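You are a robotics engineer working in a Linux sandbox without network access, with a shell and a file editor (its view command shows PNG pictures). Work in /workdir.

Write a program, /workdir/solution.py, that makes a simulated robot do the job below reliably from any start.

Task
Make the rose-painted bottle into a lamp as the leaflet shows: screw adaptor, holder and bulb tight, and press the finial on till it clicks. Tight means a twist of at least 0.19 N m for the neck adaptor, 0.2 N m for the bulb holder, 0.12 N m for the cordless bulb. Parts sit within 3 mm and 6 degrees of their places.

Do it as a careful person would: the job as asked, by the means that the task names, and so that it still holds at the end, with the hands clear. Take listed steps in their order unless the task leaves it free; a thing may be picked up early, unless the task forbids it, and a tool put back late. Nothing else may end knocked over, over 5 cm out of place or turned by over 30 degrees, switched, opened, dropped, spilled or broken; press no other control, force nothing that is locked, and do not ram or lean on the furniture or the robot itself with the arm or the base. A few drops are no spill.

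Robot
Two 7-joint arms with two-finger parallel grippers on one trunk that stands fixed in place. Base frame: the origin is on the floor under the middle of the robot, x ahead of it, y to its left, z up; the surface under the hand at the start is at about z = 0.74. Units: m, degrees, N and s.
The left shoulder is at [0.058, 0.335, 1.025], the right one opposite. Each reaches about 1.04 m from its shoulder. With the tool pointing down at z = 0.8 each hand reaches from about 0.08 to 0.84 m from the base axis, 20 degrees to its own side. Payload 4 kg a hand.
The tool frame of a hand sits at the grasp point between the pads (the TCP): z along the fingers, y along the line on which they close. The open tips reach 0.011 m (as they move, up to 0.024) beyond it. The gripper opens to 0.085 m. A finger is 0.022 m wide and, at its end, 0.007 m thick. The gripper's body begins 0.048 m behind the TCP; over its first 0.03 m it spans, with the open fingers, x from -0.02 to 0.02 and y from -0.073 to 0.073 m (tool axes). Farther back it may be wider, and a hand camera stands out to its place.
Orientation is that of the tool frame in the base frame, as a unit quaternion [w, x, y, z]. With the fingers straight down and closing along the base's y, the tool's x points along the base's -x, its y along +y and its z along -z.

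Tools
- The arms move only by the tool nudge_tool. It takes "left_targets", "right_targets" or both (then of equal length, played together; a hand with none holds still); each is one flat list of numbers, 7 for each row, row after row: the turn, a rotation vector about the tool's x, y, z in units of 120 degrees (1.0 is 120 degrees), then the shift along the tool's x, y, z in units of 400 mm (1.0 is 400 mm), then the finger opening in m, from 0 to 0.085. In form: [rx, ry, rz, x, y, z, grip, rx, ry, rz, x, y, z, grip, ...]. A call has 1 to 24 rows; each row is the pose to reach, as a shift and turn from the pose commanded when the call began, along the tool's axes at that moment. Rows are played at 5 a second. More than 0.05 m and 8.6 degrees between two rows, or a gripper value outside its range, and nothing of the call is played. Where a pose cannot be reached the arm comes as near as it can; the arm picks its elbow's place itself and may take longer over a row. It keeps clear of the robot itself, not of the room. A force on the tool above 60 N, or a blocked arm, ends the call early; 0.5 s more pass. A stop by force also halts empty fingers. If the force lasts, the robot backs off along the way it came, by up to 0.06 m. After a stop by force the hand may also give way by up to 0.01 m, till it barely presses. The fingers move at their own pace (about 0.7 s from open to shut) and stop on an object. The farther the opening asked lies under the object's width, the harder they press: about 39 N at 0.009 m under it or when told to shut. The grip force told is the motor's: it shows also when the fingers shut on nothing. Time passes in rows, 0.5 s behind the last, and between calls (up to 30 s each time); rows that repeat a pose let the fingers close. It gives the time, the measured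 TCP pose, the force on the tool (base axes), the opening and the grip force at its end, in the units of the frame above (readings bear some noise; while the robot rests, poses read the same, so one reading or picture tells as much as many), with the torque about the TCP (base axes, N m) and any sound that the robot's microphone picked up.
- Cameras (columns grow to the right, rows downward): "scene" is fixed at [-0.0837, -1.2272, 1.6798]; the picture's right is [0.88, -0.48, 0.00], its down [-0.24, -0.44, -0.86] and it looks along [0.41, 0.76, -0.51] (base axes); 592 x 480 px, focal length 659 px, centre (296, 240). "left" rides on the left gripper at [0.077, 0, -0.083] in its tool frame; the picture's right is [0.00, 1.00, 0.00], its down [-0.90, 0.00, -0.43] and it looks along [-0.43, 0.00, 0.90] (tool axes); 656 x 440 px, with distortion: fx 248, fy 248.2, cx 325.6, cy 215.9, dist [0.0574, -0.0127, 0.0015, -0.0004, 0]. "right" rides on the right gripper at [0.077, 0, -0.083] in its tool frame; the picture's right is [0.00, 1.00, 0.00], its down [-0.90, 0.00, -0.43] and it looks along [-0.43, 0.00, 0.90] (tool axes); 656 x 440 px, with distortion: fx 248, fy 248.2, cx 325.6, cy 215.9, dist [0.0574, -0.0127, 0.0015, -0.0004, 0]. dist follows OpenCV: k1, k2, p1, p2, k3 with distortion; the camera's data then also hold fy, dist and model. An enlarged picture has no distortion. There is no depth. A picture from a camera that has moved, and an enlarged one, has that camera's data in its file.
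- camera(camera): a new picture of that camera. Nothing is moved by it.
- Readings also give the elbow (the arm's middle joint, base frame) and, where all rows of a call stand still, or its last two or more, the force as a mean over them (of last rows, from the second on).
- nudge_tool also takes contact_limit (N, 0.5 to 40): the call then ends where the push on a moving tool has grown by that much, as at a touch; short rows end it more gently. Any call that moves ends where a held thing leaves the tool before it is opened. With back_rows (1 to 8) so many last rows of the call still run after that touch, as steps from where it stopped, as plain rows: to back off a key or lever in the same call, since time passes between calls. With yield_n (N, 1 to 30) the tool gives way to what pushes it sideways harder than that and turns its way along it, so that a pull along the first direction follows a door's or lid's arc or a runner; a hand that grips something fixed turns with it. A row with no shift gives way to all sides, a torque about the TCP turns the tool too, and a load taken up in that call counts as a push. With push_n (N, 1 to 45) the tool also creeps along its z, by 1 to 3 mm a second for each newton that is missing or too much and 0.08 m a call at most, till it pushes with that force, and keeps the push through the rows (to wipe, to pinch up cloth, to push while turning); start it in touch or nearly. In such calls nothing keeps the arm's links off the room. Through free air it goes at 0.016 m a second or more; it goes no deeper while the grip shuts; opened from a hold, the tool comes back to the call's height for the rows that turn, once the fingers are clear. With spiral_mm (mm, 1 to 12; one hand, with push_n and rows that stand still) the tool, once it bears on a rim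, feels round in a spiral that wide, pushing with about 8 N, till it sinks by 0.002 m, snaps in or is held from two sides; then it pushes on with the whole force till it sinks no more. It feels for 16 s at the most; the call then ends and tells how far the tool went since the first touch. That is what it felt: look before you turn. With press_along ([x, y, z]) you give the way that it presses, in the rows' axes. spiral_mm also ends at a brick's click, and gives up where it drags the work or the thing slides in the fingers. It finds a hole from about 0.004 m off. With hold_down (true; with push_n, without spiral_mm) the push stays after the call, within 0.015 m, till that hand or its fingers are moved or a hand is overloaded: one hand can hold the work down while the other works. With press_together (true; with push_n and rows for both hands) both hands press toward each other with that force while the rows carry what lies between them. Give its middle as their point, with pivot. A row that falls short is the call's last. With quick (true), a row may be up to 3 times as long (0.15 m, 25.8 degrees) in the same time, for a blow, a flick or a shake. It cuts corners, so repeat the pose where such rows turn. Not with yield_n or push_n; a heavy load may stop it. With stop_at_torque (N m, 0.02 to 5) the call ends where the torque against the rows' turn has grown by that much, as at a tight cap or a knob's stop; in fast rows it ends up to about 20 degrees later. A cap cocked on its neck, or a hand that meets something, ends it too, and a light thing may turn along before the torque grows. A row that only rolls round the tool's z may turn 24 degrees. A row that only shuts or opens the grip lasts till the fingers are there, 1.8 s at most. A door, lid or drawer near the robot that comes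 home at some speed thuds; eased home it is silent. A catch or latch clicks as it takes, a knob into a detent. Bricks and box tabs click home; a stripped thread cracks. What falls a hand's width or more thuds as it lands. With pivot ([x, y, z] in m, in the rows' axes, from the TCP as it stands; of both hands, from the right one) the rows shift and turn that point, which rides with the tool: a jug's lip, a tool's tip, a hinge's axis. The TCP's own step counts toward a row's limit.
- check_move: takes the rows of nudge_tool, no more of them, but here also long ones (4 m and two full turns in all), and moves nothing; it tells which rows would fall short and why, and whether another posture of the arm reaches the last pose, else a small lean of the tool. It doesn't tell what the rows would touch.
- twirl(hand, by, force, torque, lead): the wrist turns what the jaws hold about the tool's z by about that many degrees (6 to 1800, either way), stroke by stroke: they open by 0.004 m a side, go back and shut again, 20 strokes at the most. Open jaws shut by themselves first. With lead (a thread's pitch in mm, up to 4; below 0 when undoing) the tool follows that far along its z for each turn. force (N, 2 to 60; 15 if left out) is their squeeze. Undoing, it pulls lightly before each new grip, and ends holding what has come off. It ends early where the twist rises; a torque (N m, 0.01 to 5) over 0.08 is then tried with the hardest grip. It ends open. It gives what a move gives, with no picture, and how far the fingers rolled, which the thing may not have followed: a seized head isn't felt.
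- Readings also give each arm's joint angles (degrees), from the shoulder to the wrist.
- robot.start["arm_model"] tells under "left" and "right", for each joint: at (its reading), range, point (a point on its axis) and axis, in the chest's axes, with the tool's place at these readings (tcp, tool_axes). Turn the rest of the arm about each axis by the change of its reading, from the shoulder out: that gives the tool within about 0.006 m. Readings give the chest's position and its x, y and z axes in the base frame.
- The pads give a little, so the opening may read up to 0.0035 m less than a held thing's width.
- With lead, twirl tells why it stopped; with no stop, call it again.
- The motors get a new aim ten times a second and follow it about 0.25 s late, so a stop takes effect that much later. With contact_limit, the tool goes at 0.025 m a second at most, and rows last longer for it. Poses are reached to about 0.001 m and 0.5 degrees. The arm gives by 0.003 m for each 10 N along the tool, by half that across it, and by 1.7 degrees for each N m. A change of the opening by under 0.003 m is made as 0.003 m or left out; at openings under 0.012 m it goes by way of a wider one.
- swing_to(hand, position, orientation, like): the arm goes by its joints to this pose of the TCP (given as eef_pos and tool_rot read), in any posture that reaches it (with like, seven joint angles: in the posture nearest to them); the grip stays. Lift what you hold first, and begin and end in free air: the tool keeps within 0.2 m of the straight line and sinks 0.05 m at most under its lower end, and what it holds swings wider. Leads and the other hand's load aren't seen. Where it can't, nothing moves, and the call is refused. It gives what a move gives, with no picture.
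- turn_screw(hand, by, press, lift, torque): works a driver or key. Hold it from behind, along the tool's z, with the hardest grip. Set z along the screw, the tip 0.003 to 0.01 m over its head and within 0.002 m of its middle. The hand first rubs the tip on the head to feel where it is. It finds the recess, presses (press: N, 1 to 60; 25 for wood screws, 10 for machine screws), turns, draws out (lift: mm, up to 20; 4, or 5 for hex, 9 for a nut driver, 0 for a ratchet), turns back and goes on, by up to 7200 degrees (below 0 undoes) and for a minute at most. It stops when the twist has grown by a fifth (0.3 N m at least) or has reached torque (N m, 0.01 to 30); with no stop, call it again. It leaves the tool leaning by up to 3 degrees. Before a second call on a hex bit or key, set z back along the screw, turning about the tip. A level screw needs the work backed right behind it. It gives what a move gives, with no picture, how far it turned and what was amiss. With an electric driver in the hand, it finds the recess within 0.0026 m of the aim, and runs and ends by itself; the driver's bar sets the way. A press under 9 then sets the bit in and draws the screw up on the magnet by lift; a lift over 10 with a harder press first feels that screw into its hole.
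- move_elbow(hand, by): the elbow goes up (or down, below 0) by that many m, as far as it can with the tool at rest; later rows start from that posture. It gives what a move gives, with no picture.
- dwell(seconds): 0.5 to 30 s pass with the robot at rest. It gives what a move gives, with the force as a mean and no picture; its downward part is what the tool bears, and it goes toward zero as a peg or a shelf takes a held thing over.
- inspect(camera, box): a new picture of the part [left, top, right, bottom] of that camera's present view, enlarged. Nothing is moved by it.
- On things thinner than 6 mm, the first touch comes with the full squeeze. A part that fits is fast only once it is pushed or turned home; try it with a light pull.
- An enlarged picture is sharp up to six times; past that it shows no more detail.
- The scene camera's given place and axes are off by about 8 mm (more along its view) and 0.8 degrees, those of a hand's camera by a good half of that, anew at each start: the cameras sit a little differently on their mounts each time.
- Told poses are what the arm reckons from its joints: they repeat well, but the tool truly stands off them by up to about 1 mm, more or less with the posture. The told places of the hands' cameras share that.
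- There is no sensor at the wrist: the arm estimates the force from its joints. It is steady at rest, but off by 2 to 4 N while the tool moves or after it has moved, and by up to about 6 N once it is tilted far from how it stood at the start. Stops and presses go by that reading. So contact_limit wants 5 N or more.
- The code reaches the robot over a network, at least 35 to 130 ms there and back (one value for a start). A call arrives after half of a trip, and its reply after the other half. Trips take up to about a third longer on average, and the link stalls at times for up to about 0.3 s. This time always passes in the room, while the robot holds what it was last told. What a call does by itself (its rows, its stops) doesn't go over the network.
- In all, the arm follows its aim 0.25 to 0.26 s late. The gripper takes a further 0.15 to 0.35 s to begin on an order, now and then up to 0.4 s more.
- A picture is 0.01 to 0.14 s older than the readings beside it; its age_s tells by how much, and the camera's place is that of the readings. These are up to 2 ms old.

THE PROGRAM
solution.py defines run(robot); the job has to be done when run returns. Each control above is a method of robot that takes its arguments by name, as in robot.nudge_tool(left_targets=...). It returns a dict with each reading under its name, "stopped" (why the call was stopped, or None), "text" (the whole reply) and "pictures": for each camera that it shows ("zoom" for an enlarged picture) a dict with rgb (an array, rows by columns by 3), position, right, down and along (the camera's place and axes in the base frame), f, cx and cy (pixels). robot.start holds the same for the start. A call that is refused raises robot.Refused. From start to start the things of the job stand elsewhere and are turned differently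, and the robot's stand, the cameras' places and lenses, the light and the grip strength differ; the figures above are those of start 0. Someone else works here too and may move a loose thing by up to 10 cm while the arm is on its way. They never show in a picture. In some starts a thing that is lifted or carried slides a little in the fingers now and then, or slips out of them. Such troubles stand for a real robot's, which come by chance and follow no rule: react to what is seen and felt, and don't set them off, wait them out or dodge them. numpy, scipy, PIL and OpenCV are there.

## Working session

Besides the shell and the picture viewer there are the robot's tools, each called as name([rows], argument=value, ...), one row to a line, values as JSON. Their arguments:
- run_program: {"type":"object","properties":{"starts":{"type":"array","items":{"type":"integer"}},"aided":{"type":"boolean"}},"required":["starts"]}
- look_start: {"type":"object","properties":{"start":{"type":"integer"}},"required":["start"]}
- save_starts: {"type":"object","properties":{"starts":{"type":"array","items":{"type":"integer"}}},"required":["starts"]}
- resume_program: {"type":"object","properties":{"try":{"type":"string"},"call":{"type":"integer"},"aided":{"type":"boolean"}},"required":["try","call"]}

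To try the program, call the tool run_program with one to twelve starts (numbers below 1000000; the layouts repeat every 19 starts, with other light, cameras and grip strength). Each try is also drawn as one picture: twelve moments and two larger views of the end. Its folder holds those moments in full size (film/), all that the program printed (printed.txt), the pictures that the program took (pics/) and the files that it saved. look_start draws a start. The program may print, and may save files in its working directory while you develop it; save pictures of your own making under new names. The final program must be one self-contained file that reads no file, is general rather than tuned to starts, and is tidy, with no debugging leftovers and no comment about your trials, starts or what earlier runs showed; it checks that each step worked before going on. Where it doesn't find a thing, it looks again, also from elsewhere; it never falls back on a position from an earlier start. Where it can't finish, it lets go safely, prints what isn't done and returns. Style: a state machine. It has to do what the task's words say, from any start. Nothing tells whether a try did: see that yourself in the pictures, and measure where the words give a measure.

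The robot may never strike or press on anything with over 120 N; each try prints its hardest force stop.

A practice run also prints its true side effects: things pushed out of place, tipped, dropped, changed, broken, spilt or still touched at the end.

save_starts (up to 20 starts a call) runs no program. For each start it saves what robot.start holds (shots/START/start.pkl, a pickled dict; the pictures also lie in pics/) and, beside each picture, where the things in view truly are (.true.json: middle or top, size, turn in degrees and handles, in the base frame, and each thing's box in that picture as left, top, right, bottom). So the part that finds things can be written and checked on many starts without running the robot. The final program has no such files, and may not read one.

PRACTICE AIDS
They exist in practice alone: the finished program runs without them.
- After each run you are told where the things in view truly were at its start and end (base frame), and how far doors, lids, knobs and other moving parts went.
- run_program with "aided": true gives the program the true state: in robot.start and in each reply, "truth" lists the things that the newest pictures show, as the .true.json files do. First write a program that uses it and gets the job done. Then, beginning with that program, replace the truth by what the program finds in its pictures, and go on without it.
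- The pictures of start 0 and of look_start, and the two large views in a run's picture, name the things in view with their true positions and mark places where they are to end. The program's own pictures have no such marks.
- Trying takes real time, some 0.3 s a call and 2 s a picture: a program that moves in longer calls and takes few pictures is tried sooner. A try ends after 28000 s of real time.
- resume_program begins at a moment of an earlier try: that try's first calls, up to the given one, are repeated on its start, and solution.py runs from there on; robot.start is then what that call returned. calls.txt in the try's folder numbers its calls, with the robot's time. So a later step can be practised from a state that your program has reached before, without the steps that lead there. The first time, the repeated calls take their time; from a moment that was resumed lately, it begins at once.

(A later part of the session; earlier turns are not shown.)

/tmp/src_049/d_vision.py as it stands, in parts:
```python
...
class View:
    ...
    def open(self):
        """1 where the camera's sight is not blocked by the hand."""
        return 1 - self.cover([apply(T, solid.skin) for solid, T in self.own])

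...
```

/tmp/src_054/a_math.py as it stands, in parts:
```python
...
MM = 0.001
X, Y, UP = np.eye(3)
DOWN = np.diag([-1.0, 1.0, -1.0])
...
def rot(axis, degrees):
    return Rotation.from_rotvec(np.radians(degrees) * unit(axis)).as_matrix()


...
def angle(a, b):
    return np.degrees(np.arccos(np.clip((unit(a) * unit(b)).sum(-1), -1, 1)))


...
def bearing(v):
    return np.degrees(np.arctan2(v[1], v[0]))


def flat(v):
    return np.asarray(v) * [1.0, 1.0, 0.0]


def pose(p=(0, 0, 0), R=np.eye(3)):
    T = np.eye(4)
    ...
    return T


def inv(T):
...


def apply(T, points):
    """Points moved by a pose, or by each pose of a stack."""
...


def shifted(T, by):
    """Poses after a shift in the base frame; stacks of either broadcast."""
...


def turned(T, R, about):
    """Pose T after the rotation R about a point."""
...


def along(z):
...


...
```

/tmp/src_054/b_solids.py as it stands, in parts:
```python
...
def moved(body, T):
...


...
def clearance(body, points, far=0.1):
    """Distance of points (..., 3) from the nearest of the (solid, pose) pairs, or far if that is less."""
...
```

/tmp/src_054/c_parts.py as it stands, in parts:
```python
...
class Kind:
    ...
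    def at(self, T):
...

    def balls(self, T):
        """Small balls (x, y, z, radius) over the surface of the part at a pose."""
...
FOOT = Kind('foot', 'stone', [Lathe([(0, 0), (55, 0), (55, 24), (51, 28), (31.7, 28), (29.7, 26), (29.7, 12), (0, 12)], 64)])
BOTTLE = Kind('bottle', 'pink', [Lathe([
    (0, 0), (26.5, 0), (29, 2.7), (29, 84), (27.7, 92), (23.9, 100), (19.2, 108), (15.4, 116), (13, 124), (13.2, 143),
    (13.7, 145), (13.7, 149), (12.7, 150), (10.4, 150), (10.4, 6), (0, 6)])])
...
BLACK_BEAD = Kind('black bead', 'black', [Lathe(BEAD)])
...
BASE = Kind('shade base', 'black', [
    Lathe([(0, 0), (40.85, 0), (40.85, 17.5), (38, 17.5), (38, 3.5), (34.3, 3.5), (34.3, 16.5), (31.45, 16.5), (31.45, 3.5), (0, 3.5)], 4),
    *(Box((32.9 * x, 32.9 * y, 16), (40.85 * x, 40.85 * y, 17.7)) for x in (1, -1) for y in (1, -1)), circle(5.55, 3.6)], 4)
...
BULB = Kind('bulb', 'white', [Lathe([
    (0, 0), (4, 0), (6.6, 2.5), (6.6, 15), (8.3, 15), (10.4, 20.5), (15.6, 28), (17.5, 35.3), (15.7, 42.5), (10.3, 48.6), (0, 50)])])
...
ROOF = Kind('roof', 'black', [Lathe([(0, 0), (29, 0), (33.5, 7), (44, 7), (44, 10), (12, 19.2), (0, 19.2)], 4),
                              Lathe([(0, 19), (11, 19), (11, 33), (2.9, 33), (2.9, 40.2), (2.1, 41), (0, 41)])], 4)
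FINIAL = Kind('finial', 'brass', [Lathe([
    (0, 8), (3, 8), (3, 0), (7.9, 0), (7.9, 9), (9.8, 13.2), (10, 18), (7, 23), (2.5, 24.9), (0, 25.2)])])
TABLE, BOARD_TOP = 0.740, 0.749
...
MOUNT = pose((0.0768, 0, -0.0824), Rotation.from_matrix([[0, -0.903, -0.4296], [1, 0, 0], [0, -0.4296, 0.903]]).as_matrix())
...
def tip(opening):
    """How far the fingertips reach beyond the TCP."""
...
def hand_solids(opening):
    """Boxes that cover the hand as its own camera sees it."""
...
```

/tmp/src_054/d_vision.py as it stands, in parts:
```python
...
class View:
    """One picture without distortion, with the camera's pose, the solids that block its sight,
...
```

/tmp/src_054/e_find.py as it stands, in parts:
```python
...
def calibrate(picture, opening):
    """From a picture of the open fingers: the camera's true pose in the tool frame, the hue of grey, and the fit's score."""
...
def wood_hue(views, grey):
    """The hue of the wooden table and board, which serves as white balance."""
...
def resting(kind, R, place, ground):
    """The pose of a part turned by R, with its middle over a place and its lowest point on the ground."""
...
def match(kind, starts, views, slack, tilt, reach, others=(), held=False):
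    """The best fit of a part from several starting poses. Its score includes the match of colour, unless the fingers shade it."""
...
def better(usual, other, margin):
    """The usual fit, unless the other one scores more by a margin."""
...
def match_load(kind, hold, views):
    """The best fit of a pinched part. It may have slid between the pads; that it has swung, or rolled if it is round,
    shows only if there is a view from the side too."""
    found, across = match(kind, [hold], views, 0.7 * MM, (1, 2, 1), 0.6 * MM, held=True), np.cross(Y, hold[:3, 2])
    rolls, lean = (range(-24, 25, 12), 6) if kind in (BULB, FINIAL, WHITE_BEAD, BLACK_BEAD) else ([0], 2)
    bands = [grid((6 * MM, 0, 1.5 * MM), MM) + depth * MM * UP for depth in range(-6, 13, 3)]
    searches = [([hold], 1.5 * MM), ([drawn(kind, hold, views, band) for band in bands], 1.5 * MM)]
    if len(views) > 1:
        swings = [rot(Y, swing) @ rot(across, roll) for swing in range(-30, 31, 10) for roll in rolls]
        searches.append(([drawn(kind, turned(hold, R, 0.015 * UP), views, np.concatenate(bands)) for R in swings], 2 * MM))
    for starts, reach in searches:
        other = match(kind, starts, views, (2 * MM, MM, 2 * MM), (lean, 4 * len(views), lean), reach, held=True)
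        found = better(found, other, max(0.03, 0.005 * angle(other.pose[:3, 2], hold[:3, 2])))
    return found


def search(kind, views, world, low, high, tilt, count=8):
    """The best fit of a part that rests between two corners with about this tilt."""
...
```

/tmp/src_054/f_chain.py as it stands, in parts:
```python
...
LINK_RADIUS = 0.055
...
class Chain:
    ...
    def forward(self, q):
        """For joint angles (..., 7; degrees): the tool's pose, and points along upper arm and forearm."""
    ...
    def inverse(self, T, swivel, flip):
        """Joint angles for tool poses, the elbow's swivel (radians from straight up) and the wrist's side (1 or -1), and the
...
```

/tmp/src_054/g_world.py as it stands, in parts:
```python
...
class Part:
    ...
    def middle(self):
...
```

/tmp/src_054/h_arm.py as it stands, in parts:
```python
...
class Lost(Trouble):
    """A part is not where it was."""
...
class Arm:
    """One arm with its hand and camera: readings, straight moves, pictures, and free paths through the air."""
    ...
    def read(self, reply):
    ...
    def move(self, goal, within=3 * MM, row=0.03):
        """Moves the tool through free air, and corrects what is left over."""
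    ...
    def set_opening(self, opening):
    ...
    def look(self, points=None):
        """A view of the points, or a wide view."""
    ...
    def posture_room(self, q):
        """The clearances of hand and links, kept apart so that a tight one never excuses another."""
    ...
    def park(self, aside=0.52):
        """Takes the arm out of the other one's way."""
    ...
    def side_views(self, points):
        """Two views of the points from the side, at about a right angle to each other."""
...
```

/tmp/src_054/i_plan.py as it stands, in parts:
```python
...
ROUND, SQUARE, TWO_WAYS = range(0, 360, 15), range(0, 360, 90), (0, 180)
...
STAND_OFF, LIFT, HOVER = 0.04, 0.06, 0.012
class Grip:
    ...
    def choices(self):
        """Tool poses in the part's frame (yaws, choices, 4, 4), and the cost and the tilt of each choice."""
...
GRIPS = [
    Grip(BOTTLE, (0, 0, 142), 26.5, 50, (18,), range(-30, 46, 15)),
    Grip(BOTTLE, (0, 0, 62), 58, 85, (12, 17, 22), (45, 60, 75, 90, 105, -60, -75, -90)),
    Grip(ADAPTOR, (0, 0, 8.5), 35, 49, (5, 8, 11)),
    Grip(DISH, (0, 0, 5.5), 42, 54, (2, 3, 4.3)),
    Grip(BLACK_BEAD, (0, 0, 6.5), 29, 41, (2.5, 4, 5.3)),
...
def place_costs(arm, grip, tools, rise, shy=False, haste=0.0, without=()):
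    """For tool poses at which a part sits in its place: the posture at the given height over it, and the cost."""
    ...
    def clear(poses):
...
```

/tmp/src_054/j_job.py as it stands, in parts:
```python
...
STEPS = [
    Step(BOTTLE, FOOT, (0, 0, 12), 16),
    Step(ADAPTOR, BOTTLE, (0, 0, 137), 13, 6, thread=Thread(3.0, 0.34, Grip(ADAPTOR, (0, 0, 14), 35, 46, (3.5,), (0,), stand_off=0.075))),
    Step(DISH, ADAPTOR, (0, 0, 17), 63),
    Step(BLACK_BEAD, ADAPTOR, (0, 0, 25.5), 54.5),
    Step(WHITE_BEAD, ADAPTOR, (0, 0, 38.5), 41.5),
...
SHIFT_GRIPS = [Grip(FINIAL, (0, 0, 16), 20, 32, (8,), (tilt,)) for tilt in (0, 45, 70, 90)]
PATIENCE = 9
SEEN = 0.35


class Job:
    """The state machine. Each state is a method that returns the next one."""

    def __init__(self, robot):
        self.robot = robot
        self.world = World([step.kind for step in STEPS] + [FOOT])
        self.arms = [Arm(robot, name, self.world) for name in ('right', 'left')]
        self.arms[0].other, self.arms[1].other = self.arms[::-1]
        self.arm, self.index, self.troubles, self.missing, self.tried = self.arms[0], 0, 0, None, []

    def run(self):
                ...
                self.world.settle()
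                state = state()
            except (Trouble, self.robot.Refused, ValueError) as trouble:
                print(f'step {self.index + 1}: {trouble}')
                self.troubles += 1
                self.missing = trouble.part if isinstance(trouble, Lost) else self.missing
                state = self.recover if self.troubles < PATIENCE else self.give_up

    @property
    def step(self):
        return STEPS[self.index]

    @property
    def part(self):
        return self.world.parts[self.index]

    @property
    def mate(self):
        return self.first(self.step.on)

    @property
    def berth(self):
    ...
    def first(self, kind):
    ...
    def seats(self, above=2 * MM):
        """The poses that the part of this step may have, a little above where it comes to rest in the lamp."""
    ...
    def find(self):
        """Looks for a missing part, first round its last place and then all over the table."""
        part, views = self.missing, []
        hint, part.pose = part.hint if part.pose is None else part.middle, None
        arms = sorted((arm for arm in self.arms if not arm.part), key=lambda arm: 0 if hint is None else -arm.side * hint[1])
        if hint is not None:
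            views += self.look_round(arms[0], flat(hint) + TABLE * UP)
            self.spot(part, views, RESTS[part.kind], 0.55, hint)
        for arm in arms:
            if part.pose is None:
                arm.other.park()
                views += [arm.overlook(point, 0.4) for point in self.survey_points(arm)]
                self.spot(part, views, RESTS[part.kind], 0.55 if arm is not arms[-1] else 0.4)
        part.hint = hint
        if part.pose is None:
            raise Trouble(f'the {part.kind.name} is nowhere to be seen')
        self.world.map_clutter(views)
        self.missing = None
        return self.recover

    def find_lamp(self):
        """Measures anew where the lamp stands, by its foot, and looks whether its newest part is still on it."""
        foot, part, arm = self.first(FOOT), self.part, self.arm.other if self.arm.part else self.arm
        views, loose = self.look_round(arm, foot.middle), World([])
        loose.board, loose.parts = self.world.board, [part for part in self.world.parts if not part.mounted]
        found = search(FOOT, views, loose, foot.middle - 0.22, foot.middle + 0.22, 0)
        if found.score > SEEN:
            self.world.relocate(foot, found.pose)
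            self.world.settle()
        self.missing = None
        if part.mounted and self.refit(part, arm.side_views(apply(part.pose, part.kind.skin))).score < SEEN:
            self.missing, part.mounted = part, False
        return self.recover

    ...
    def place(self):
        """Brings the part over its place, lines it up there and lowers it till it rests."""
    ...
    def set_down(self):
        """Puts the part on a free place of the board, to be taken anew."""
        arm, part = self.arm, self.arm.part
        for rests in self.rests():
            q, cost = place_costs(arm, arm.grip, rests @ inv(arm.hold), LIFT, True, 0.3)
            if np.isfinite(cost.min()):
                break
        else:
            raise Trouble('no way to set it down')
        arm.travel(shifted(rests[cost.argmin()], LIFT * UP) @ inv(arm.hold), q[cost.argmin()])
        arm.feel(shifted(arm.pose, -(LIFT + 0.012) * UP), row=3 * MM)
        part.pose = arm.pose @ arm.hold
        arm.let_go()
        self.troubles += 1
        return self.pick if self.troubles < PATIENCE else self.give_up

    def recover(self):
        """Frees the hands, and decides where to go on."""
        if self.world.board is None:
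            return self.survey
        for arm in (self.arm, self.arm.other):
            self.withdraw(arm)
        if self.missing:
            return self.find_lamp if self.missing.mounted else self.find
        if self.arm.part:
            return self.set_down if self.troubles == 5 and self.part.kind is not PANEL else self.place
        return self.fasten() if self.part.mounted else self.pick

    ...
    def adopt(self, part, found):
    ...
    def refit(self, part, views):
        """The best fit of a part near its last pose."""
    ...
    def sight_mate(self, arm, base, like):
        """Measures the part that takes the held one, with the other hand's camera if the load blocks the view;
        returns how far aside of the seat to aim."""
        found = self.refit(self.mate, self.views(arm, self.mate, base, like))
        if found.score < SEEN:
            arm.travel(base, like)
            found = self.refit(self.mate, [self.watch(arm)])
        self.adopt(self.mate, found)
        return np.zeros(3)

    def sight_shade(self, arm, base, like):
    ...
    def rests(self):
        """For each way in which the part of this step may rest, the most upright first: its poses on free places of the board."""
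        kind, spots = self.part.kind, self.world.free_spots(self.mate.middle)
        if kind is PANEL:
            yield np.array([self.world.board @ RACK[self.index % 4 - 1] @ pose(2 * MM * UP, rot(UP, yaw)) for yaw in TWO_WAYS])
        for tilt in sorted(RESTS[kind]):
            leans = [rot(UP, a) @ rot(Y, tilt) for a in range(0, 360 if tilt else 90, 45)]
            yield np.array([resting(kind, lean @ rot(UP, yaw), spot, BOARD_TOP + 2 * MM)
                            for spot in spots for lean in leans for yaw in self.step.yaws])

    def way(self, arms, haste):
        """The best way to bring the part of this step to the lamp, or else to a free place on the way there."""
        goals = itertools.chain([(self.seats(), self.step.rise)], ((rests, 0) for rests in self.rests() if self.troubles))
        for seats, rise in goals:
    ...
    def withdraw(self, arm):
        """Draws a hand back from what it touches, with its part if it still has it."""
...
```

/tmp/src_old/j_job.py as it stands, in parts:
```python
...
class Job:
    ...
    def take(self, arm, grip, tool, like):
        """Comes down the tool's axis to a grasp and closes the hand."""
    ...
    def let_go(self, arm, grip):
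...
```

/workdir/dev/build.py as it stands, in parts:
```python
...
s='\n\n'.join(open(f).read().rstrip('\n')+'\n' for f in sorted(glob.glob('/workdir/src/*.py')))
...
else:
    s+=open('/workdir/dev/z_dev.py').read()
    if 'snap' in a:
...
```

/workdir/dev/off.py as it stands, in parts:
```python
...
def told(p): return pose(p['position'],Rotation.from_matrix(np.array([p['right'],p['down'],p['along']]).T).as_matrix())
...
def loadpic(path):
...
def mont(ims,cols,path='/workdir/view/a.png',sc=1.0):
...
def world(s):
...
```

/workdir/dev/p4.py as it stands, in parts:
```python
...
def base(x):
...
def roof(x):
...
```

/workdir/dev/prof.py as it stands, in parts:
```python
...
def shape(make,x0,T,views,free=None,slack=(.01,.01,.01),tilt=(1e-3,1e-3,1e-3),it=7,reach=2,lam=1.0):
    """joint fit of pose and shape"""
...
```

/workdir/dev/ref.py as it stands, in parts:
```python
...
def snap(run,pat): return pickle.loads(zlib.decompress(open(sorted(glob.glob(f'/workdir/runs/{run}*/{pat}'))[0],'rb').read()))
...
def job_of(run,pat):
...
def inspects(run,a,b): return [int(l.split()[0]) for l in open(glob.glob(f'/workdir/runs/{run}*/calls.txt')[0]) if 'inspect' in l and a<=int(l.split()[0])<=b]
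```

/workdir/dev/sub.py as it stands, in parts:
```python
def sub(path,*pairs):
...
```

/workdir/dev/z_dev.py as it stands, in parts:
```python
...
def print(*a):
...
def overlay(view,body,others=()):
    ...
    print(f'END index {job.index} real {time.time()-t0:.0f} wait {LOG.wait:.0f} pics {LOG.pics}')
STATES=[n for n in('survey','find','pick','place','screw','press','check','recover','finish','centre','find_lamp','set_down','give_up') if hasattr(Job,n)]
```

```bash
cd /workdir && python dev/build.py final && cat > dev/fin.py <<'EOF'
exec(open('/workdir/dev/ev.py').read())
def pictures(run):
    F=sorted(glob.glob(f'/workdir/runs/{run}/pics/*_zoom.png'),key=lambda f:int(os.path.basename(f).split('_')[0]))
    return dict(zip(inspects(run,0,9999),[f[:-4] for f in F]))
def mounts(run):
    P=pictures(run); C=sorted(P)[:16]; out={}; wide={'left':[],'right':[]}
    for c in C:
        p=loadpic(P[c]); hand='right' if p['position'][1]<0 else 'left'
        if p['rgb'].shape[0]/p['rgb'].shape[1]<0.66 and p['cy']<100:
            M,grey,sc=calibrate(p,0.0853); print(c,hand,round(sc,2),p['rgb'].shape,p['cy'])
            if sc>out.get(hand,(0,0,0))[2]: out[hand]=(M,grey,sc)
        elif len(wide[hand])<4: wide[hand].append(View(p,np.eye(4)))
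    return {h:(out[h][0],wood_hue(wide[h],out[h][1])) for h in out}
def view_of(run,call,cal,own=(),tool_frame=False):
    p=loadpic(pictures(run)[call]); tool=np.eye(4) if tool_frame else told(p)@inv(MOUNT)
    return View(p,tool@cal[0],moved(own,tool),cal[1]),told(p)@inv(MOUNT)
EOF
cat > dev/a300.py <<'EOF'
exec(open('/workdir/dev/fin.py').read())
run='054_start300'; cal=mounts(run)['left']
lamp=np.array([0.267,0.07,0])
# hold
grip=[g for g in GRIPS if g.kind is ROOF][0]
ims=[]
for c in (730,740):
    v,tool=view_of(run,c,cal,hand_solids(0.0216),True)
    best=max((match_load(ROOF,inv(t),[v]) for t in grip.choices[0].reshape(-1,4,4) if angle(t[:3,2],-UP)<16 and 25<abs(bearing(t[:3,0]))<65 and abs(t[1,3])<0.02 and bearing(t[:3,0])>0),key=lambda f:f.score)
    print(c,'hold',best.score,apply(best.pose,ROOF.middle)*1e3,angle(best.pose[:3,2],-UP),'world',apply(tool@best.pose,ROOF.middle)); H=best.pose
    ims.append(overlay(v,ROOF.at(H),gamma=0.6))
V=[view_of(run,c,cal,hand_solids(0.0216)+ROOF.at(H))[0] for c in (734,737)]
for z in (0.986,0.989,0.992,0.995):
    f=match(BULB,[pose(lamp+z*UP)],V,(2*MM,2*MM,1.2*MM),(.4,.4,5),3*MM); print('bulb',z,f.score,apply(f.pose,BULB.middle))
ims+=[overlay(v,BULB.at(f.pose),gamma=0.6) for v in V]
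v,tool=view_of(run,753,cal,hand_solids(0.036))
for z in (1.069,1.072,1.076):
    f=match(ROOF,[pose(lamp+z*UP-ROOF.middle,rot(UP,-1))],[v],(2*MM,2*MM,1.2*MM),(3,3,5),3*MM); print('roof',z,f.score,apply(f.pose,ROOF.middle),angle(f.pose[:3,2],UP))
print('tool at check',tool[:3,3],'-> roof when released',apply(tool@along(STAND_OFF)@H,ROOF.middle))
ims.append(overlay(v,ROOF.at(f.pose),gamma=0.6)); mont(ims,3,sc=0.7)
EOF
time python dev/a300.py; grep -h "shade \[\|PRINT shade" -A0 runs/053*/log.txt | cut -c1-200 | head -14
```

```text
2027 lines
[756 1364s] PRINT shade [-6.16  5.46  0.  ] [[-0.29  0.02]
--
[765 1373s] PRINT shade [-6.27  5.46  0.  ] [[-0.12 -0.02]
--
[702 1318s] PRINT shade [1.05 5.89 0.  ] [[-0.91  0.13]
--
[693 1240s] PRINT shade [-1.92  3.67  0.  ] [[-1.31 -0.28]
--
[704 1292s] PRINT shade [0.81 2.32 0.  ] [[-0.48 -0.16]
--
[690 1329s] PRINT shade [-4.28 -7.66  0.  ] [[-0.6   0.24]
--
[783 1436s] PRINT shade [-0.97  2.87  0.  ] [[-0.66 -0.06]
--Traceback (most recent call last):
  File "/workdir/dev/a300.py", line 2, in <module>
    run='054_start300'; cal=mounts(run)['left']
                            ~~~~~~~~~~~^^^^^^^^
KeyError: 'left'

real	0m0.696s
user	0m0.703s
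sys	0m0.082s
```

```bash
cd /workdir && python - <<'EOF'
exec(open('/workdir/dev/fin.py').read())
P=pictures('054_start300')
for c in sorted(P)[:14]:
    p=loadpic(P[c]); print(c,p['rgb'].shape,p['cx'],p['cy'],p['position'])
EOF
```

```text
4 (444, 656, 3) 327.0 319.4 [0.4193, -0.0789, 1.1698]
6 (444, 656, 3) 328.7 51.0 [0.4193, -0.0789, 1.1697]
9 (444, 656, 3) 327.0 319.4 [0.6601, -0.0996, 1.1703]
12 (444, 656, 3) 327.0 319.4 [0.6384, -0.3605, 1.1697]
15 (444, 656, 3) 327.0 319.4 [0.3996, -0.3394, 1.1698]
19 (444, 656, 3) 327.0 319.4 [0.42, 0.0804, 1.17]
21 (444, 656, 3) 328.7 51.0 [0.4201, 0.0804, 1.1699]
24 (444, 656, 3) 327.0 319.4 [0.6599, 0.1005, 1.17]
27 (444, 656, 3) 327.0 319.4 [0.6408, 0.3604, 1.1703]
30 (444, 656, 3) 327.0 319.4 [0.4008, 0.3407, 1.1695]
34 (444, 656, 3) -22.0 547.6 [0.4434, 0.2089, 1.0205]
38 (444, 656, 3) 332.6 254.4 [0.5027, 0.2685, 1.0197]
46 (444, 656, 3) 328.1 175.6 [0.5023, 0.2686, 1.0397]
49 (444, 656, 3) 581.5 298.4 [0.3938, 0.0478, 1.0197]
```

```bash
cd /workdir && sed -i "s#if p\['rgb'\].shape\[0\]/p\['rgb'\].shape\[1\]<0.66 and p\['cy'\]<100:#if abs(p['cy']-51)<8 and abs(p['cx']-328)<8:#" dev/fin.py && time timeout 120 python dev/a300.py
```

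```text
6 right 0.93 (444, 656, 3) 51.0
21 left 0.93 (444, 656, 3) 51.0
730 hold 0.9121615595930078 [-2.4656 -0.0344 26.1933] 14.922522551287104 world [0.362  0.4046 0.8291]
740 hold 0.8913883409369243 [-2.4435 -0.0548 26.1946] 14.891711719326555 world [0.2668 0.0716 1.087 ]
bulb 0.986 0.8258468403351932 [0.2674 0.071  1.0143]
bulb 0.989 0.8266880000340453 [0.2674 0.071  1.0147]
bulb 0.992 0.8209422497659002 [0.2674 0.0709 1.0151]
bulb 0.995 0.8072545600877415 [0.2675 0.0708 1.0155]
roof 1.069 0.8998707257242803 [0.2673 0.0701 1.0681] 0.186166414106355
roof 1.072 0.8851886065185056 [0.2672 0.0701 1.0686] 0.26764100989689565
roof 1.076 0.130104307856644 [0.2665 0.0692 1.0756] 2.3701907926304204
tool at check [0.2774 0.0798 1.1329] -> roof when released [0.2671 0.07   1.0682]
real	0m25.567s
user	0m25.652s
sys	0m0.126s
```

View /workdir/view/a.png

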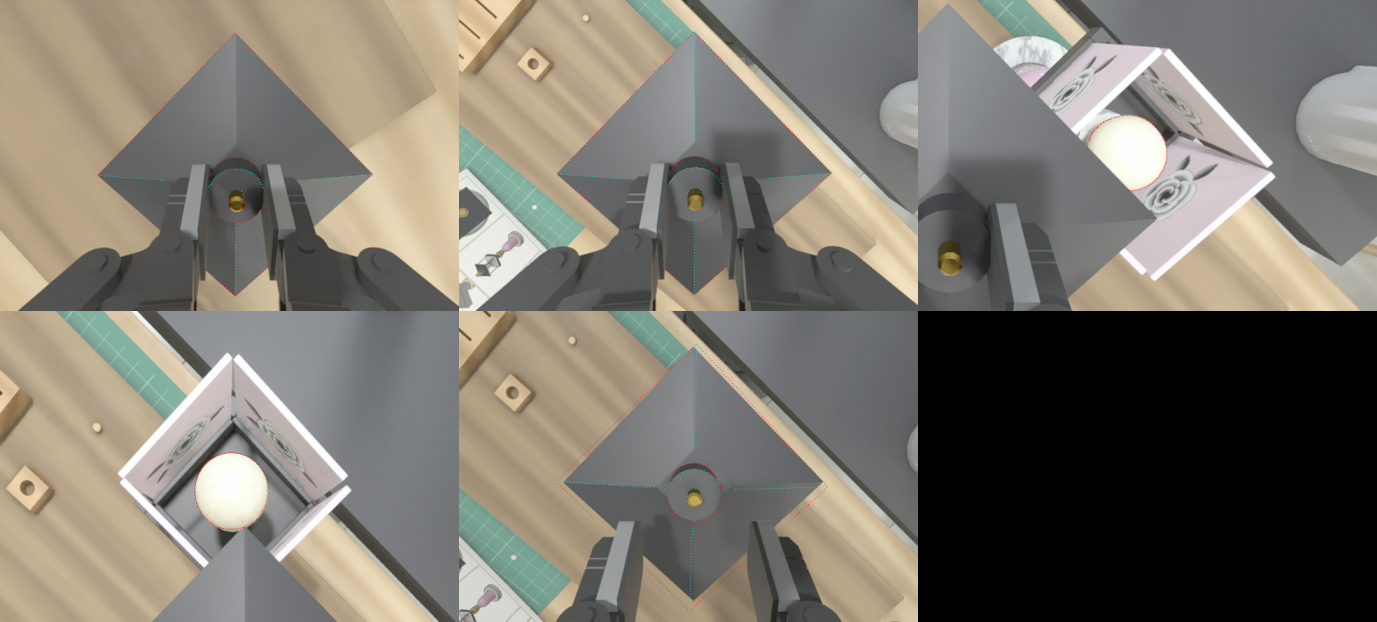

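```bash
cd /workdir && cat src/f_chain.py | sed -n 1,71p; cat > dev/b300.py <<'EOF'
exec(open('/workdir/dev/fin.py').read())
run='054_start300'; P=pictures(run)
job=job_of('053_start224','s*_14_pick.snap'); W=job.world; W.field=np.full_like(W.field,0.2)
foot=job.first(FOOT); base=job.first(BASE)
change=pose((0.267,0.07,0),rot(UP,-1))@inv(pose(flat(foot.middle),rot(UP,bearing(base.pose[:3,0]))))
for p in W.parts:
    if p.mounted: p.pose=change@p.pose
W.board=pose((0.385,0.095,BOARD_TOP)); roof=job.first(ROOF); print(roof.middle)
arm=job.arms[1]; job.arms[0].q=np.array([-100.0, 26.2, -95.7, 92.5, 26.2, 90.2, 104.1]); job.arms[0].pose=job.arms[0].chain.forward(job.arms[0].q)[0]
for c in (758,761,769,773,777):
    tool=told(loadpic(P[c]))@inv(MOUNT); print(c,tool[:3,3],tool[:3,2],'hand-roof',(clearance(ROOF.at(roof.pose),apply(tool,arm.balls()[:,:3]))-arm.balls()[:,3]).min())
    for flip in (1.,-1.):
        q,room=arm.chain.inverse(tool,Arm.SWIVELS,flip)
        T,links=arm.chain.forward(q); gap=(clearance(ROOF.at(roof.pose),links)-LINK_RADIUS).min(-1)
        print('  flip',flip,[(int(np.degrees(s)),int(g*1e3)) for s,g,r in zip(Arm.SWIVELS,gap,room) if r>2])
EOF
timeout 100 python dev/b300.py
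```

```text
# ---------------------------------------------------------------- kinematics

LINK_RADIUS = 0.055
TRUNK = placed([Box((-400, -120, 0), (70, 120, 2000))], np.eye(4))


class Chain:
    """Kinematics of one arm. Stretched upright, its joints turn about z, y, z, y, z, y, z."""
    AXES = (2, 1, 2, 1, 2, 1, 2)

    def __init__(self, model, chest):
        R, t, points, signs = np.eye(3), np.zeros(3), [], []
        for at, p, a, k in zip(model['at'], model['point'], model['axis'], self.AXES):
            points.append(R @ p + t)
            signs.append(np.sign((R @ a)[k]))
            Q = rot(a, -at)
            R, t = R @ Q, R @ (p - Q @ p) + t
        self.points = np.array(points + [R @ model['tcp'] + t]) + chest
        self.signs = np.array(signs)
        self.tool = R @ np.array(model['tool_axes']).T
        self.low, self.high = np.array(model['range']).T
        self.shoulder = np.array([*self.points[0, :2], self.points[1, 2]])
        self.upper, self.fore, self.hand = np.diff(self.points[[1, 3, 5, 7], 2])
        self.column = self.shoulder - np.outer(np.linspace(0, 0.25, 5), UP)

    def forward(self, q):
        """For joint angles (..., 7; degrees): the tool's pose, and points along upper arm and forearm."""
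        a = np.radians(q) * self.signs
        R, P = np.eye(3), [np.broadcast_to(self.points[0], a.shape[:-1] + (3,))]
        for i, k in enumerate(self.AXES):
            R = R @ turns(k, a[..., i])
            P.append(P[-1] + R @ (self.points[i + 1] - self.points[i]))
        T = shifted(np.eye(4), P[7])
        T[..., :3, :3] = R @ self.tool
        return T, np.stack([P[i] + share * (P[i + 2] - P[i]) for i in (1, 3) for share in (0.2, 0.4, 0.6, 0.8, 1)], -2)

    def _solve(self, wrist, R, swivel, flip):
        reach = wrist - self.shoulder
        bend = np.arccos(np.clip((norm(reach) ** 2 - self.upper ** 2 - self.fore ** 2) / (2 * self.upper * self.fore), -1, 1))
        lift = np.arctan2(self.fore * np.sin(bend), self.upper + self.fore * np.cos(bend))[..., None]
        ahead = unit(reach)
        side = unit(np.cross(UP, ahead))
        out = np.cos(swivel)[..., None] * np.cross(ahead, side) + np.sin(swivel)[..., None] * side
        y, z = np.cross(out, ahead), np.cos(lift) * ahead + np.sin(lift) * out
        upper = np.stack([np.cross(y, z), y, z], -1)
        rest = np.swapaxes(upper @ turns(1, bend), -1, -2) @ R @ self.tool.T

        def euler(M, s):
            return [np.arctan2(s * M[..., 1, 2], s * M[..., 0, 2]), s * np.arccos(np.clip(M[..., 2, 2], -1, 1)),
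                    np.arctan2(s * M[..., 2, 1], -s * M[..., 2, 0])]
        return np.degrees(np.stack(euler(upper, 1) + [bend] + euler(rest, flip), -1)) * self.signs

    def inverse(self, T, swivel, flip):
        """Joint angles for tool poses, the elbow's swivel (radians from straight up) and the wrist's side (1 or -1), and the
        room to the nearest joint limit (degrees; below 0 there is no solution). All arguments broadcast."""
        p, R = T[..., :3, 3], T[..., :3, :3]
        shape = np.broadcast_shapes(p.shape[:-1], np.shape(swivel), np.shape(flip))
        wrist = np.broadcast_to(p - self.hand * R[..., 2], shape + (3,))
        for _ in range(3):
            q = self._solve(wrist, R, np.broadcast_to(swivel, shape), flip)
            miss = p - self.forward(q)[0][..., :3, 3]
            wrist = wrist + miss
        return q, np.where(norm(miss) < 0.003, np.minimum(q - self.low, self.high - q).min(-1), -1.0)

    def manner(self, q):
        """The elbow's swivel and the wrist's side in a posture."""
        a = np.radians(q) * self.signs
        upper = turns(2, a[0]) @ turns(1, a[1]) @ turns(2, a[2])
        ahead = unit(self.upper * upper[:, 2] + self.fore * (upper @ turns(1, a[3]))[:, 2])
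        side = unit(np.cross(UP, ahead))
        return np.arctan2(upper[:, 2] @ side, upper[:, 2] @ np.cross(ahead, side)), np.copysign(1, a[5])
[0.267  0.07   1.0675]
758 [0.4317 0.1937 0.8411] [ 0.0092  0.4776 -0.8785] hand-roof 0.048
  flip 1.0 [(-100, -19), (-80, 5), (-59, 34), (-40, 45), (-20, 45), (0, 45), (20, 45), (40, 45), (59, 45), (80, 45)]
  flip -1.0 [(-100, -19), (-80, 5), (-59, 34), (-40, 45), (0, 45), (20, 45), (80, 45)]
761 [0.4019 0.1339 0.8113] [ 0.0089  0.4773 -0.8787] hand-roof 0.04060642054097213
  flip 1.0 [(-100, 6), (-80, 8), (-59, 13), (-40, 21), (-20, 29), (0, 37), (20, 43), (40, 43), (59, 43), (80, 43)]
  flip -1.0 [(-100, 6), (-80, 8), (-59, 13), (-40, 21), (0, 36), (20, 43), (59, 43), (80, 43)]
769 [0.4036 0.1502 0.8359] [-0.0084  0.5042 -0.8635] hand-roof 0.043388001553990946
  flip 1.0 [(-100, 9), (-80, 15), (-59, 24), (-40, 34), (-20, 44), (0, 45), (20, 45), (40, 45), (59, 45)]
  flip -1.0 [(-100, 9), (-80, 15), (-59, 24), (-40, 34), (0, 45), (20, 45)]
773 [0.2462 0.1459 1.126 ] [-0.4332 -0.7345 -0.5223] hand-roof 0.039923265690367166
  flip 1.0 [(0, 45), (20, 45), (40, 45), (59, 45), (80, 45), (100, 45)]
  flip -1.0 [(0, 45), (20, 45), (40, 45), (59, 45), (100, 45)]
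777 [0.3055 0.1157 1.126 ] [-0.4332 -0.7343 -0.5226] hand-roof 0.036939233190880855
  flip 1.0 [(-20, 45), (0, 45), (20, 45), (40, 45), (59, 45), (80, 45), (100, 45)]
  flip -1.0 [(-20, 45), (0, 45), (20, 45), (40, 45), (59, 45), (100, 45)]
```

View /workdir/runs/054_start300/film/10_1585s.png

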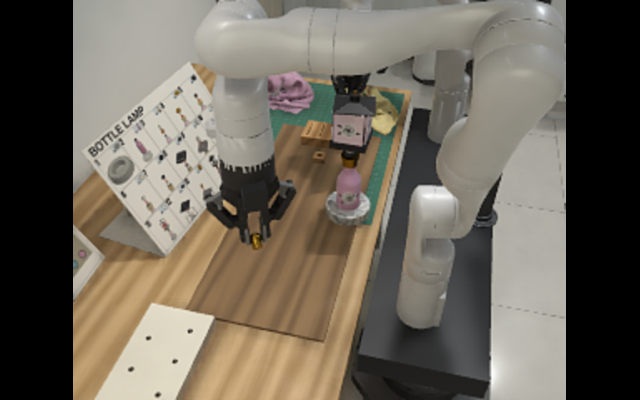

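```bash
cd /workdir && cat > dev/c300.py <<'EOF'
src=open('/workdir/dev/b300.py').read().split('for c in (758')[0]; exec(src)
fin=job.part; grip=[g for g in GRIPS if g.kind is FINIAL][0]
T0,T1=[told(loadpic(P[c]))@inv(MOUNT) for c in (769,773)]
arm.part,arm.grip,fin.pose=fin,grip,None; arm.opening=0.0195
arm.hold=inv(T1)@pose(T1[:3,3]+T1[:3,2]*0.02-0.016*UP)
_r=Arm.route; used=[]
def route(self,goal,cares=Arm.CARES): used.append(cares[0]); return _r(self,goal,cares)
Arm.route=route
for s0,f0,s1,f1 in [(0.3,1,0.5,1),(0.3,-1,0.5,1),(0.3,1,0.5,-1),(0.3,-1,0.5,-1)]:
    q0,r0=arm.chain.inverse(T0,s0,f0); q1,r1=arm.chain.inverse(T1,s1,f1)
    print('ends',q0.round(),q1.round(),r0.round(),r1.round())
    if min(r0,r1)<2: continue
    arm.q,arm.pose=q0,T0; print('   end room',(arm.posture_room(np.array([q0,q1]))*1e3).round().tolist())
    for seed in range(4):
        arm.random=np.random.default_rng(seed); used.clear(); t=time.time(); R=arm.route(q1); t=time.time()-t
        Q=np.concatenate([np.linspace(a,b,60) for a,b in zip(R,R[1:])]); T,links=arm.chain.forward(Q); B=arm.balls()
        g=clearance(ROOF.at(roof.pose),apply(T,B[:,:3]),0.1)-B[:,3]; i,k=np.unravel_index(g.argmin(),g.shape)
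        print('  ',seed,used[-1],len(R),'cpu',round(t,1),'hand-roof',round(g.min()*1e3),'ball',(B[k]*1e3).round(),'at',i,'links',round((clearance(ROOF.at(roof.pose),links,0.2).min()-LINK_RADIUS)*1e3))
EOF
timeout 150 python dev/c300.py; grep -h LOWMARGIN runs/053*/log.txt | cut -d']' -f2 | sort | uniq -c; grep -h " swing" runs/053*/log.txt | sed 's/.* off \([0-9.]*\).*/\1/' | sort -g | tail -8 | xargs
```

```text
[0.267  0.07   1.0675]
ends [ 28.  44. -25.  97.  37.  72.  17.] [-67.  23. -77. 111. -33.  85. 117.] 45.0 32.0
   end room [[43.0, 158.0, 48.0, 45.0, 155.0, 45.0], [32.0, 158.0, 48.0, 45.0, 155.0, 45.0]]
   0 (30, 2.0, 10) 3 cpu 0.2 hand-roof 32 ball [-10.  -2.  35.   5.] at 119 links 53
   1 (30, 2.0, 10) 3 cpu 0.1 hand-roof 29 ball [-10.  -2.  35.   5.] at 106 links 53
   2 (30, 2.0, 10) 3 cpu 0.2 hand-roof 32 ball [-10.  -2.  35.   5.] at 119 links 53
   3 (30, 2.0, 10) 3 cpu 0.3 hand-roof 32 ball [-10.  -2.  35.   5.] at 119 links 53
ends [  29.   44.  -25.   97. -143.  -72. -163.] [-67.  23. -77. 111. -33.  85. 117.] 12.0 32.0
   end room [[43.0, 158.0, 48.0, 45.0, 155.0, 45.0], [32.0, 158.0, 48.0, 45.0, 155.0, 45.0]]
   0 (30, 2.0, 10) 3 cpu 0.3 hand-roof 32 ball [-10.  -2.  35.   5.] at 119 links 52
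   1 (30, 2.0, 10) 3 cpu 0.6 hand-roof 32 ball [-10.  -2.  35.   5.] at 119 links 52
   2 (30, 2.0, 10) 3 cpu 0.2 hand-roof 32 ball [-10.  -2.  35.   5.] at 119 links 52
   3 (30, 2.0, 10) 3 cpu 0.3 hand-roof 32 ball [-10.  -2.  35.   5.] at 119 links 52
ends [ 28.  44. -25.  97.  37.  72.  17.] [-67.  23. -78. 111. 147. -85. -63.] 45.0 28.0
   end room [[43.0, 158.0, 48.0, 45.0, 155.0, 45.0], [32.0, 158.0, 48.0, 45.0, 155.0, 45.0]]
   0 (30, 2.0, 10) 3 cpu 0.3 hand-roof 32 ball [-10.  -2.  35.   5.] at 119 links 53
   1 (30, 2.0, 10) 3 cpu 0.2 hand-roof 31 ball [-10.  -2.  35.   5.] at 84 links 53
   2 (30, 2.0, 10) 3 cpu 0.3 hand-roof 32 ball [-10.  -2.  35.   5.] at 119 links 53
   3 (30, 2.0, 10) 3 cpu 0.2 hand-roof 31 ball [-10.  -2.  35.   5.] at 114 links 53
ends [  29.   44.  -25.   97. -143.  -72. -163.] [-67.  23. -78. 111. 147. -85. -63.] 12.0 28.0
   end room [[43.0, 158.0, 48.0, 45.0, 155.0, 45.0], [32.0, 158.0, 48.0, 45.0, 155.0, 45.0]]
   0 (30, 2.0, 10) 2 cpu 0.1 hand-roof 32 ball [-10.  -2.  35.   5.] at 59 links 52
   1 (30, 2.0, 10) 2 cpu 0.1 hand-roof 32 ball [-10.  -2.  35.   5.] at 59 links 52
   2 (30, 2.0, 10) 2 cpu 0.1 hand-roof 32 ball [-10.  -2.  35.   5.] at 59 links 52
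   3 (30, 2.0, 10) 2 cpu 0.1 hand-roof 32 ball [-10.  -2.  35.   5.] at 59 links 52
      2   LOWMARGIN left (25, 1.2, 10)
      1   LOWMARGIN right (10, 0.6, 300)
      2   LOWMARGIN right (15, 0.6, 300)
      3   LOWMARGIN right (20, 0.6, 100)
      4   LOWMARGIN right (25, 0.6, 40)
      8   LOWMARGIN right (25, 1.2, 10)
6.87 7.15 7.23 7.59 9.0 9.0 9.0 58.91
```

```bash
cd /workdir && cat > dev/a302.py <<'EOF'
exec(open('/workdir/dev/fin.py').read())
run='054_start302'; M=mounts(run); ims=[]
for hand in ('right',):
    cal=M[hand]; grip=[g for g in GRIPS if g.kind is BLACK_BEAD][0]
    v,tool=view_of(run,192,cal,hand_solids(0.0268),True)
    tools,_,tilts=grip.choices
    f=max((match(BLACK_BEAD,[inv(t)],[v],0.7*MM,(1,2,1),0.6*MM,held=True) for t,a in zip(tools[0],tilts) if abs(a)<20),key=lambda f:f.score)
    print(f.score,apply(f.pose,BLACK_BEAD.middle)*1e3,f.pose[:3,2],'tip',tip(0.029)*1e3); ims.append(overlay(v,BLACK_BEAD.at(f.pose),gamma=0.6))
    v,tool=view_of(run,202,cal,hand_solids(0.0268),True)
    g=match_load(BLACK_BEAD,f.pose,[v]); print(g.score,apply(g.pose,BLACK_BEAD.middle)*1e3,g.pose[:3,2]); ims.append(overlay(v,BLACK_BEAD.at(g.pose),gamma=0.6))
    pickle.dump((f.pose,g.pose),open('/tmp/h302.pkl','wb'))
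job=job_of('053_start215','s*_3_place.snap'); arm=job.arm
for name,H in (('before',f.pose),('after',g.pose)):
    print(name,[(a,round(float(place_costs(arm,arm.grip,job.seats(a*MM)@inv(H),0.06,True,0.3)[1].min()),2)) for a in (2,5,8,11,14)])
mont(ims,2)
EOF
timeout 150 python dev/a302.py; grep -h " swing" runs/053*/log.txt | grep "off 58" | cut -c1-330
```

```text
6 right 0.94 (444, 656, 3) 51.0
21 left 0.92 (444, 656, 3) 51.0
0.8058664598673013 [-0.5522 -0.0343 19.0186] [ 0.021   0.0013 -0.9998] tip 23.7912845426127
0.817014975735246 [-0.2138 -0.028  11.6821] [ 0.0289  0.0003 -0.9996]
before [(2, 0.15), (5, 0.15), (8, 0.15), (11, 0.16), (14, 0.16)]
after [(2, inf), (5, inf), (8, 0.15), (11, 0.15), (14, 0.15)]
[783 1386s]  swing right from [63.8, 71.2, -21.1, 22.2, 20.1, 73.2, -1.5] to [-10.4, 25.1, -91.9, 84.6, 30.8, 81.6, -22.0] off 58.91 room [48.0, 95.0, 48.0, 45.0, 241.0, 40.0] at 0 time 2.6 F [ 4.6 -1.  -7.2] p [0.42, 0.29, 0.945]
```

View /workdir/view/a.png

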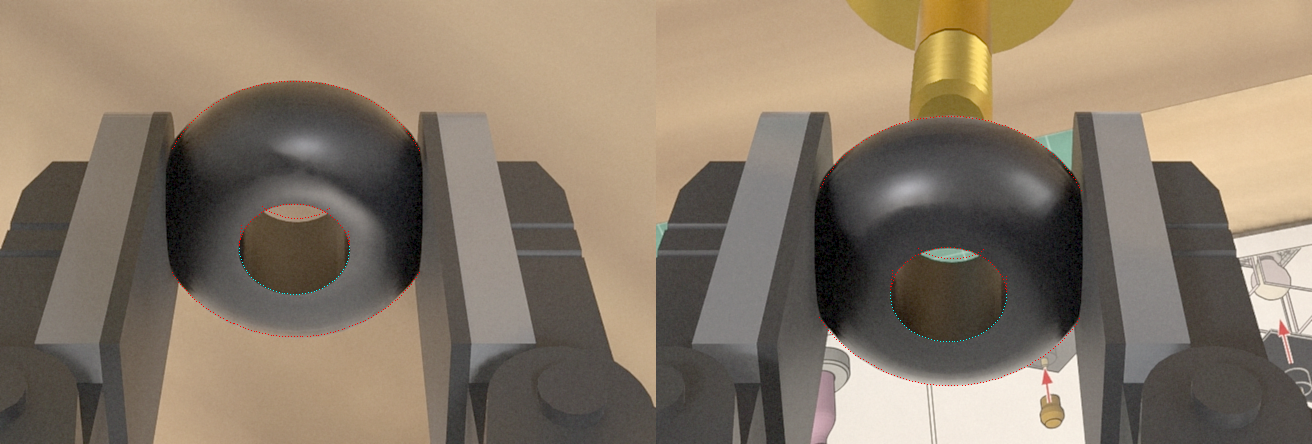

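```bash
cd /workdir && python - <<'EOF'
import glob,re,numpy as np
Z=[];C=[]
for f in glob.glob('runs/04[67]*/log.txt')+glob.glob('runs/053*/log.txt'):
    st=None
    for l in open(f):
        m=re.match(r'\[\d+ \d+s\] == (\w+) (\d+)',l)
        if m: st=(m[1],int(m[2]))
        m=re.search(r' fit roof (\d) score (\S+) \d+ moved \[(.*?)\] tilt (\S+)',l)
        if m and st[1]==14: (Z if st[0]=='place' else C).append([float(m[2]),*map(float,m[3].split()),float(m[4])])
for A in (Z,C): A=np.array(A); print(len(A),A.min(0),A.max(0))
exec(open('dev/sub.py').read())
sub('src/e_find.py',("for depth in range(-6, 13, 3)]","for depth in range(-9, 13, 3)]"))
sub('src/j_job.py',
("""        self.arm, self.index, self.troubles, self.missing, self.tried = self.arms[0], 0, 0, None, []
""","""        self.arm, self.index, self.troubles, self.setbacks, self.missing, self.tried = self.arms[0], 0, 0, 0, None, []
"""),
("""    @property
    def mate(self):""","""    @property
    def previous(self):
        return self.world.parts[self.index - 1]

    @property
    def mate(self):"""),
('''and looks whether its newest part is still on it."""
        foot, part, arm = self.first(FOOT), self.part, self.arm.other if self.arm.part else self.arm
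''','''and looks whether its newest part is still in its place."""
        foot, arm = self.first(FOOT), self.arm.other if self.arm.part else self.arm
'''),
("""        self.missing = None
        if part.mounted and self.refit(part, arm.side_views(apply(part.pose, part.kind.skin))).score < SEEN:
            self.missing, part.mounted = part, False
        return self.recover
""","""        part = self.previous if self.missing is self.previous and self.missing.kind in (BOTTLE, ROOF) else self.part
        self.missing = None
        if part.mounted:
            views = arm.side_views(apply(part.pose, part.kind.skin))
            found = self.refit(part, views)
            if found.score < SEEN or perched(part, found):
                part.mounted = False
                found = better(found, self.refit(part, views), 0)
                part.pose, self.missing = (part.pose, part) if found.score < SEEN else (found.pose, None)
        return self.recover
"""),
("""        self.adopt(self.mate, found)
        return np.zeros(3)
""","""        if perched(self.mate, found):
            raise Lost(self.mate)
        self.adopt(self.mate, found)
        return np.zeros(3)
"""),
("""SEEN = 0.35

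""","""SEEN = 0.35


def perched(part, found):
    \"\"\"Whether a fit shows the roof riding on the panels' edges instead of sitting between them.\"\"\"
    return part.kind is ROOF and apply(found.pose, ROOF.middle)[2] > part.middle[2] + 3 * MM

"""),
('''to be taken anew."""
        arm, part = self.arm, self.arm.part
        for rests in self.rests():
            q, cost = place_costs(arm, arm.grip, rests @ inv(arm.hold), LIFT, True, 0.3)
''','''to be taken anew. Where the fingers stand out below it, they touch first."""
        arm, part = self.arm, self.arm.part
        arm.other.park()
        for gap, rests in itertools.product((0, 6 * MM, 12 * MM, 20 * MM), self.rests()):
            q, cost = place_costs(arm, arm.grip, shifted(rests, gap * UP) @ inv(arm.hold), LIFT, True, 0.3)
'''),
("""        part.pose = arm.pose @ arm.hold
        arm.let_go()
        self.troubles += 1
        return self.pick if self.troubles < PATIENCE else self.give_up
""","""        part.pose = shifted(rests[cost.argmin()], -2 * MM * UP)
        arm.let_go()
        self.troubles += 1
        return self.recover if self.troubles < PATIENCE else self.give_up

    def step_back(self):
        \"\"\"Takes up the step before again, since its part has left its place.\"\"\"
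        if self.arm.part:
            return self.set_down
        self.index, self.setbacks, self.tried = self.index - 1, self.setbacks + 1, []
        return self.recover if self.setbacks <= SETBACKS else self.give_up
"""),
("PATIENCE = 9\n","PATIENCE, SETBACKS = 9, 3\n"),
("""            self.withdraw(arm)
        if self.missing:
""","""            self.withdraw(arm)
        if self.index and not self.previous.mounted:
            return self.step_back
        if self.missing:
"""),
("""                            for spot in spots for lean in leans for yaw in self.step.yaws])
""","""                            for spot in spots for lean in leans for yaw in self.step.yaws])
        if self.arm.part:
            hanging = DOWN @ self.arm.hold[:3, :3]
            yield np.array([resting(kind, rot(UP, yaw) @ hanging, spot, BOARD_TOP + 2 * MM) for spot in spots for yaw in ROUND])
"""),
('''its poses on free places of the board."""''','''its poses on free places of the board.
        A held part may at last be put down as it hangs."""'''),
)
sub('dev/z_dev.py',("'set_down','give_up')","'set_down','step_back','give_up')"))
EOF
awk 'length>140' src/*.py
```

```text
37 [ 0.4  -2.23 -0.89 -0.9   0.01] [0.91 1.28 1.97 1.47 0.7 ]
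60 [ 0.71 -3.31 -2.08 -0.44  0.02] [0.93 1.99 3.1  1.06 0.48]
```

save_starts(starts=[300])

```text
shots/300: start.pkl, pics/000_scene.true.json, pics/000_right.true.json, pics/000_left.true.json
```

```bash
cd /workdir && python - <<'EOF'
exec(open('dev/sub.py').read())
sub('src/j_job.py',("""        part = self.previous if self.missing is self.previous and self.missing.kind in (BOTTLE, ROOF) else self.part
        self.missing = None
""","""        strayed = self.missing is self.previous and self.missing.kind in (BOTTLE, ROOF) and not self.part.mounted
        part, self.missing = self.previous if strayed else self.part, None
"""))
EOF
cat > dev/s300.py <<'EOF'
exec(open('/workdir/dev/fin.py').read())
d=snap('053_start224','s*_14_pick.snap'); S=pickle.load(open('/workdir/shots/300/start.pkl','rb')); M=mounts('054_start300')
d['start']={**{k:v for k,v in S.items() if k not in('pictures','truth','text')},'pictures':{h:{**S['pictures'][h],'rgb':np.zeros((440,656,3),np.uint8)} for h in('left','right')}}
kinds=[s.kind for s in STEPS]+[FOOT]; Pp=d['parts']
change=pose((0.2672,0.0702,0),rot(UP,-1))@inv(pose(flat(Pp[-1]['pose'][:3,3]),rot(UP,bearing(Pp[6]['pose'][:3,0]))))
for p in Pp:
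    if p['mounted']: p['pose']=change@p['pose']
print(d['board'][:3,3],apply(Pp[14]['pose'],FINIAL.middle),Pp[14]['pose'][:3,2],d['plain'])
for a,h,o in zip(d['arms'],('right','left'),(0.017,0.032)): a['mount'],a['wood'],a['asked'],a['bias']=M[h][0],M[h][1],o,np.zeros(3)
d['arm']=1
open('/tmp/s0754_14_pick.snap','wb').write(zlib.compress(pickle.dumps(d)))
EOF
python dev/s300.py && cat > dev/exp_roof.py <<'EOF'
def experiment(job):
    arm, roof = job.arms[1], job.first(ROOF)
    arm.look()
    grip = [g for g in GRIPS if g.kind is ROOF][0]
    arm.set_opening(grip.opening)
    tool = arm.pose @ along(STAND_OFF)
    arm.take(grip, tool)
    goal = shifted(turned(tool, rot(UP, 10), roof.middle), np.array([-6, 6, 1.5]) * MM)
    arm.move(shifted(tool, 4 * MM * UP)); arm.move(shifted(goal, 3 * MM * UP)); arm.move(goal)
    arm.let_go()
    return 'go on'
EOF
python dev/build.py snap=/tmp/s0754_14_pick.snap x=dev/exp_roof.py
```

```text
6 right 0.93 (444, 656, 3) 51.0
21 left 0.93 (444, 656, 3) 51.0
[0.3846 0.0932 0.749 ] [0.402  0.1621 0.7573] [ 0.0245 -0.9792  0.2015] {'index': 14, 'troubles': 0, 'tried': []}
/tmp/s0754_14_pick.snap
2223 lines
```

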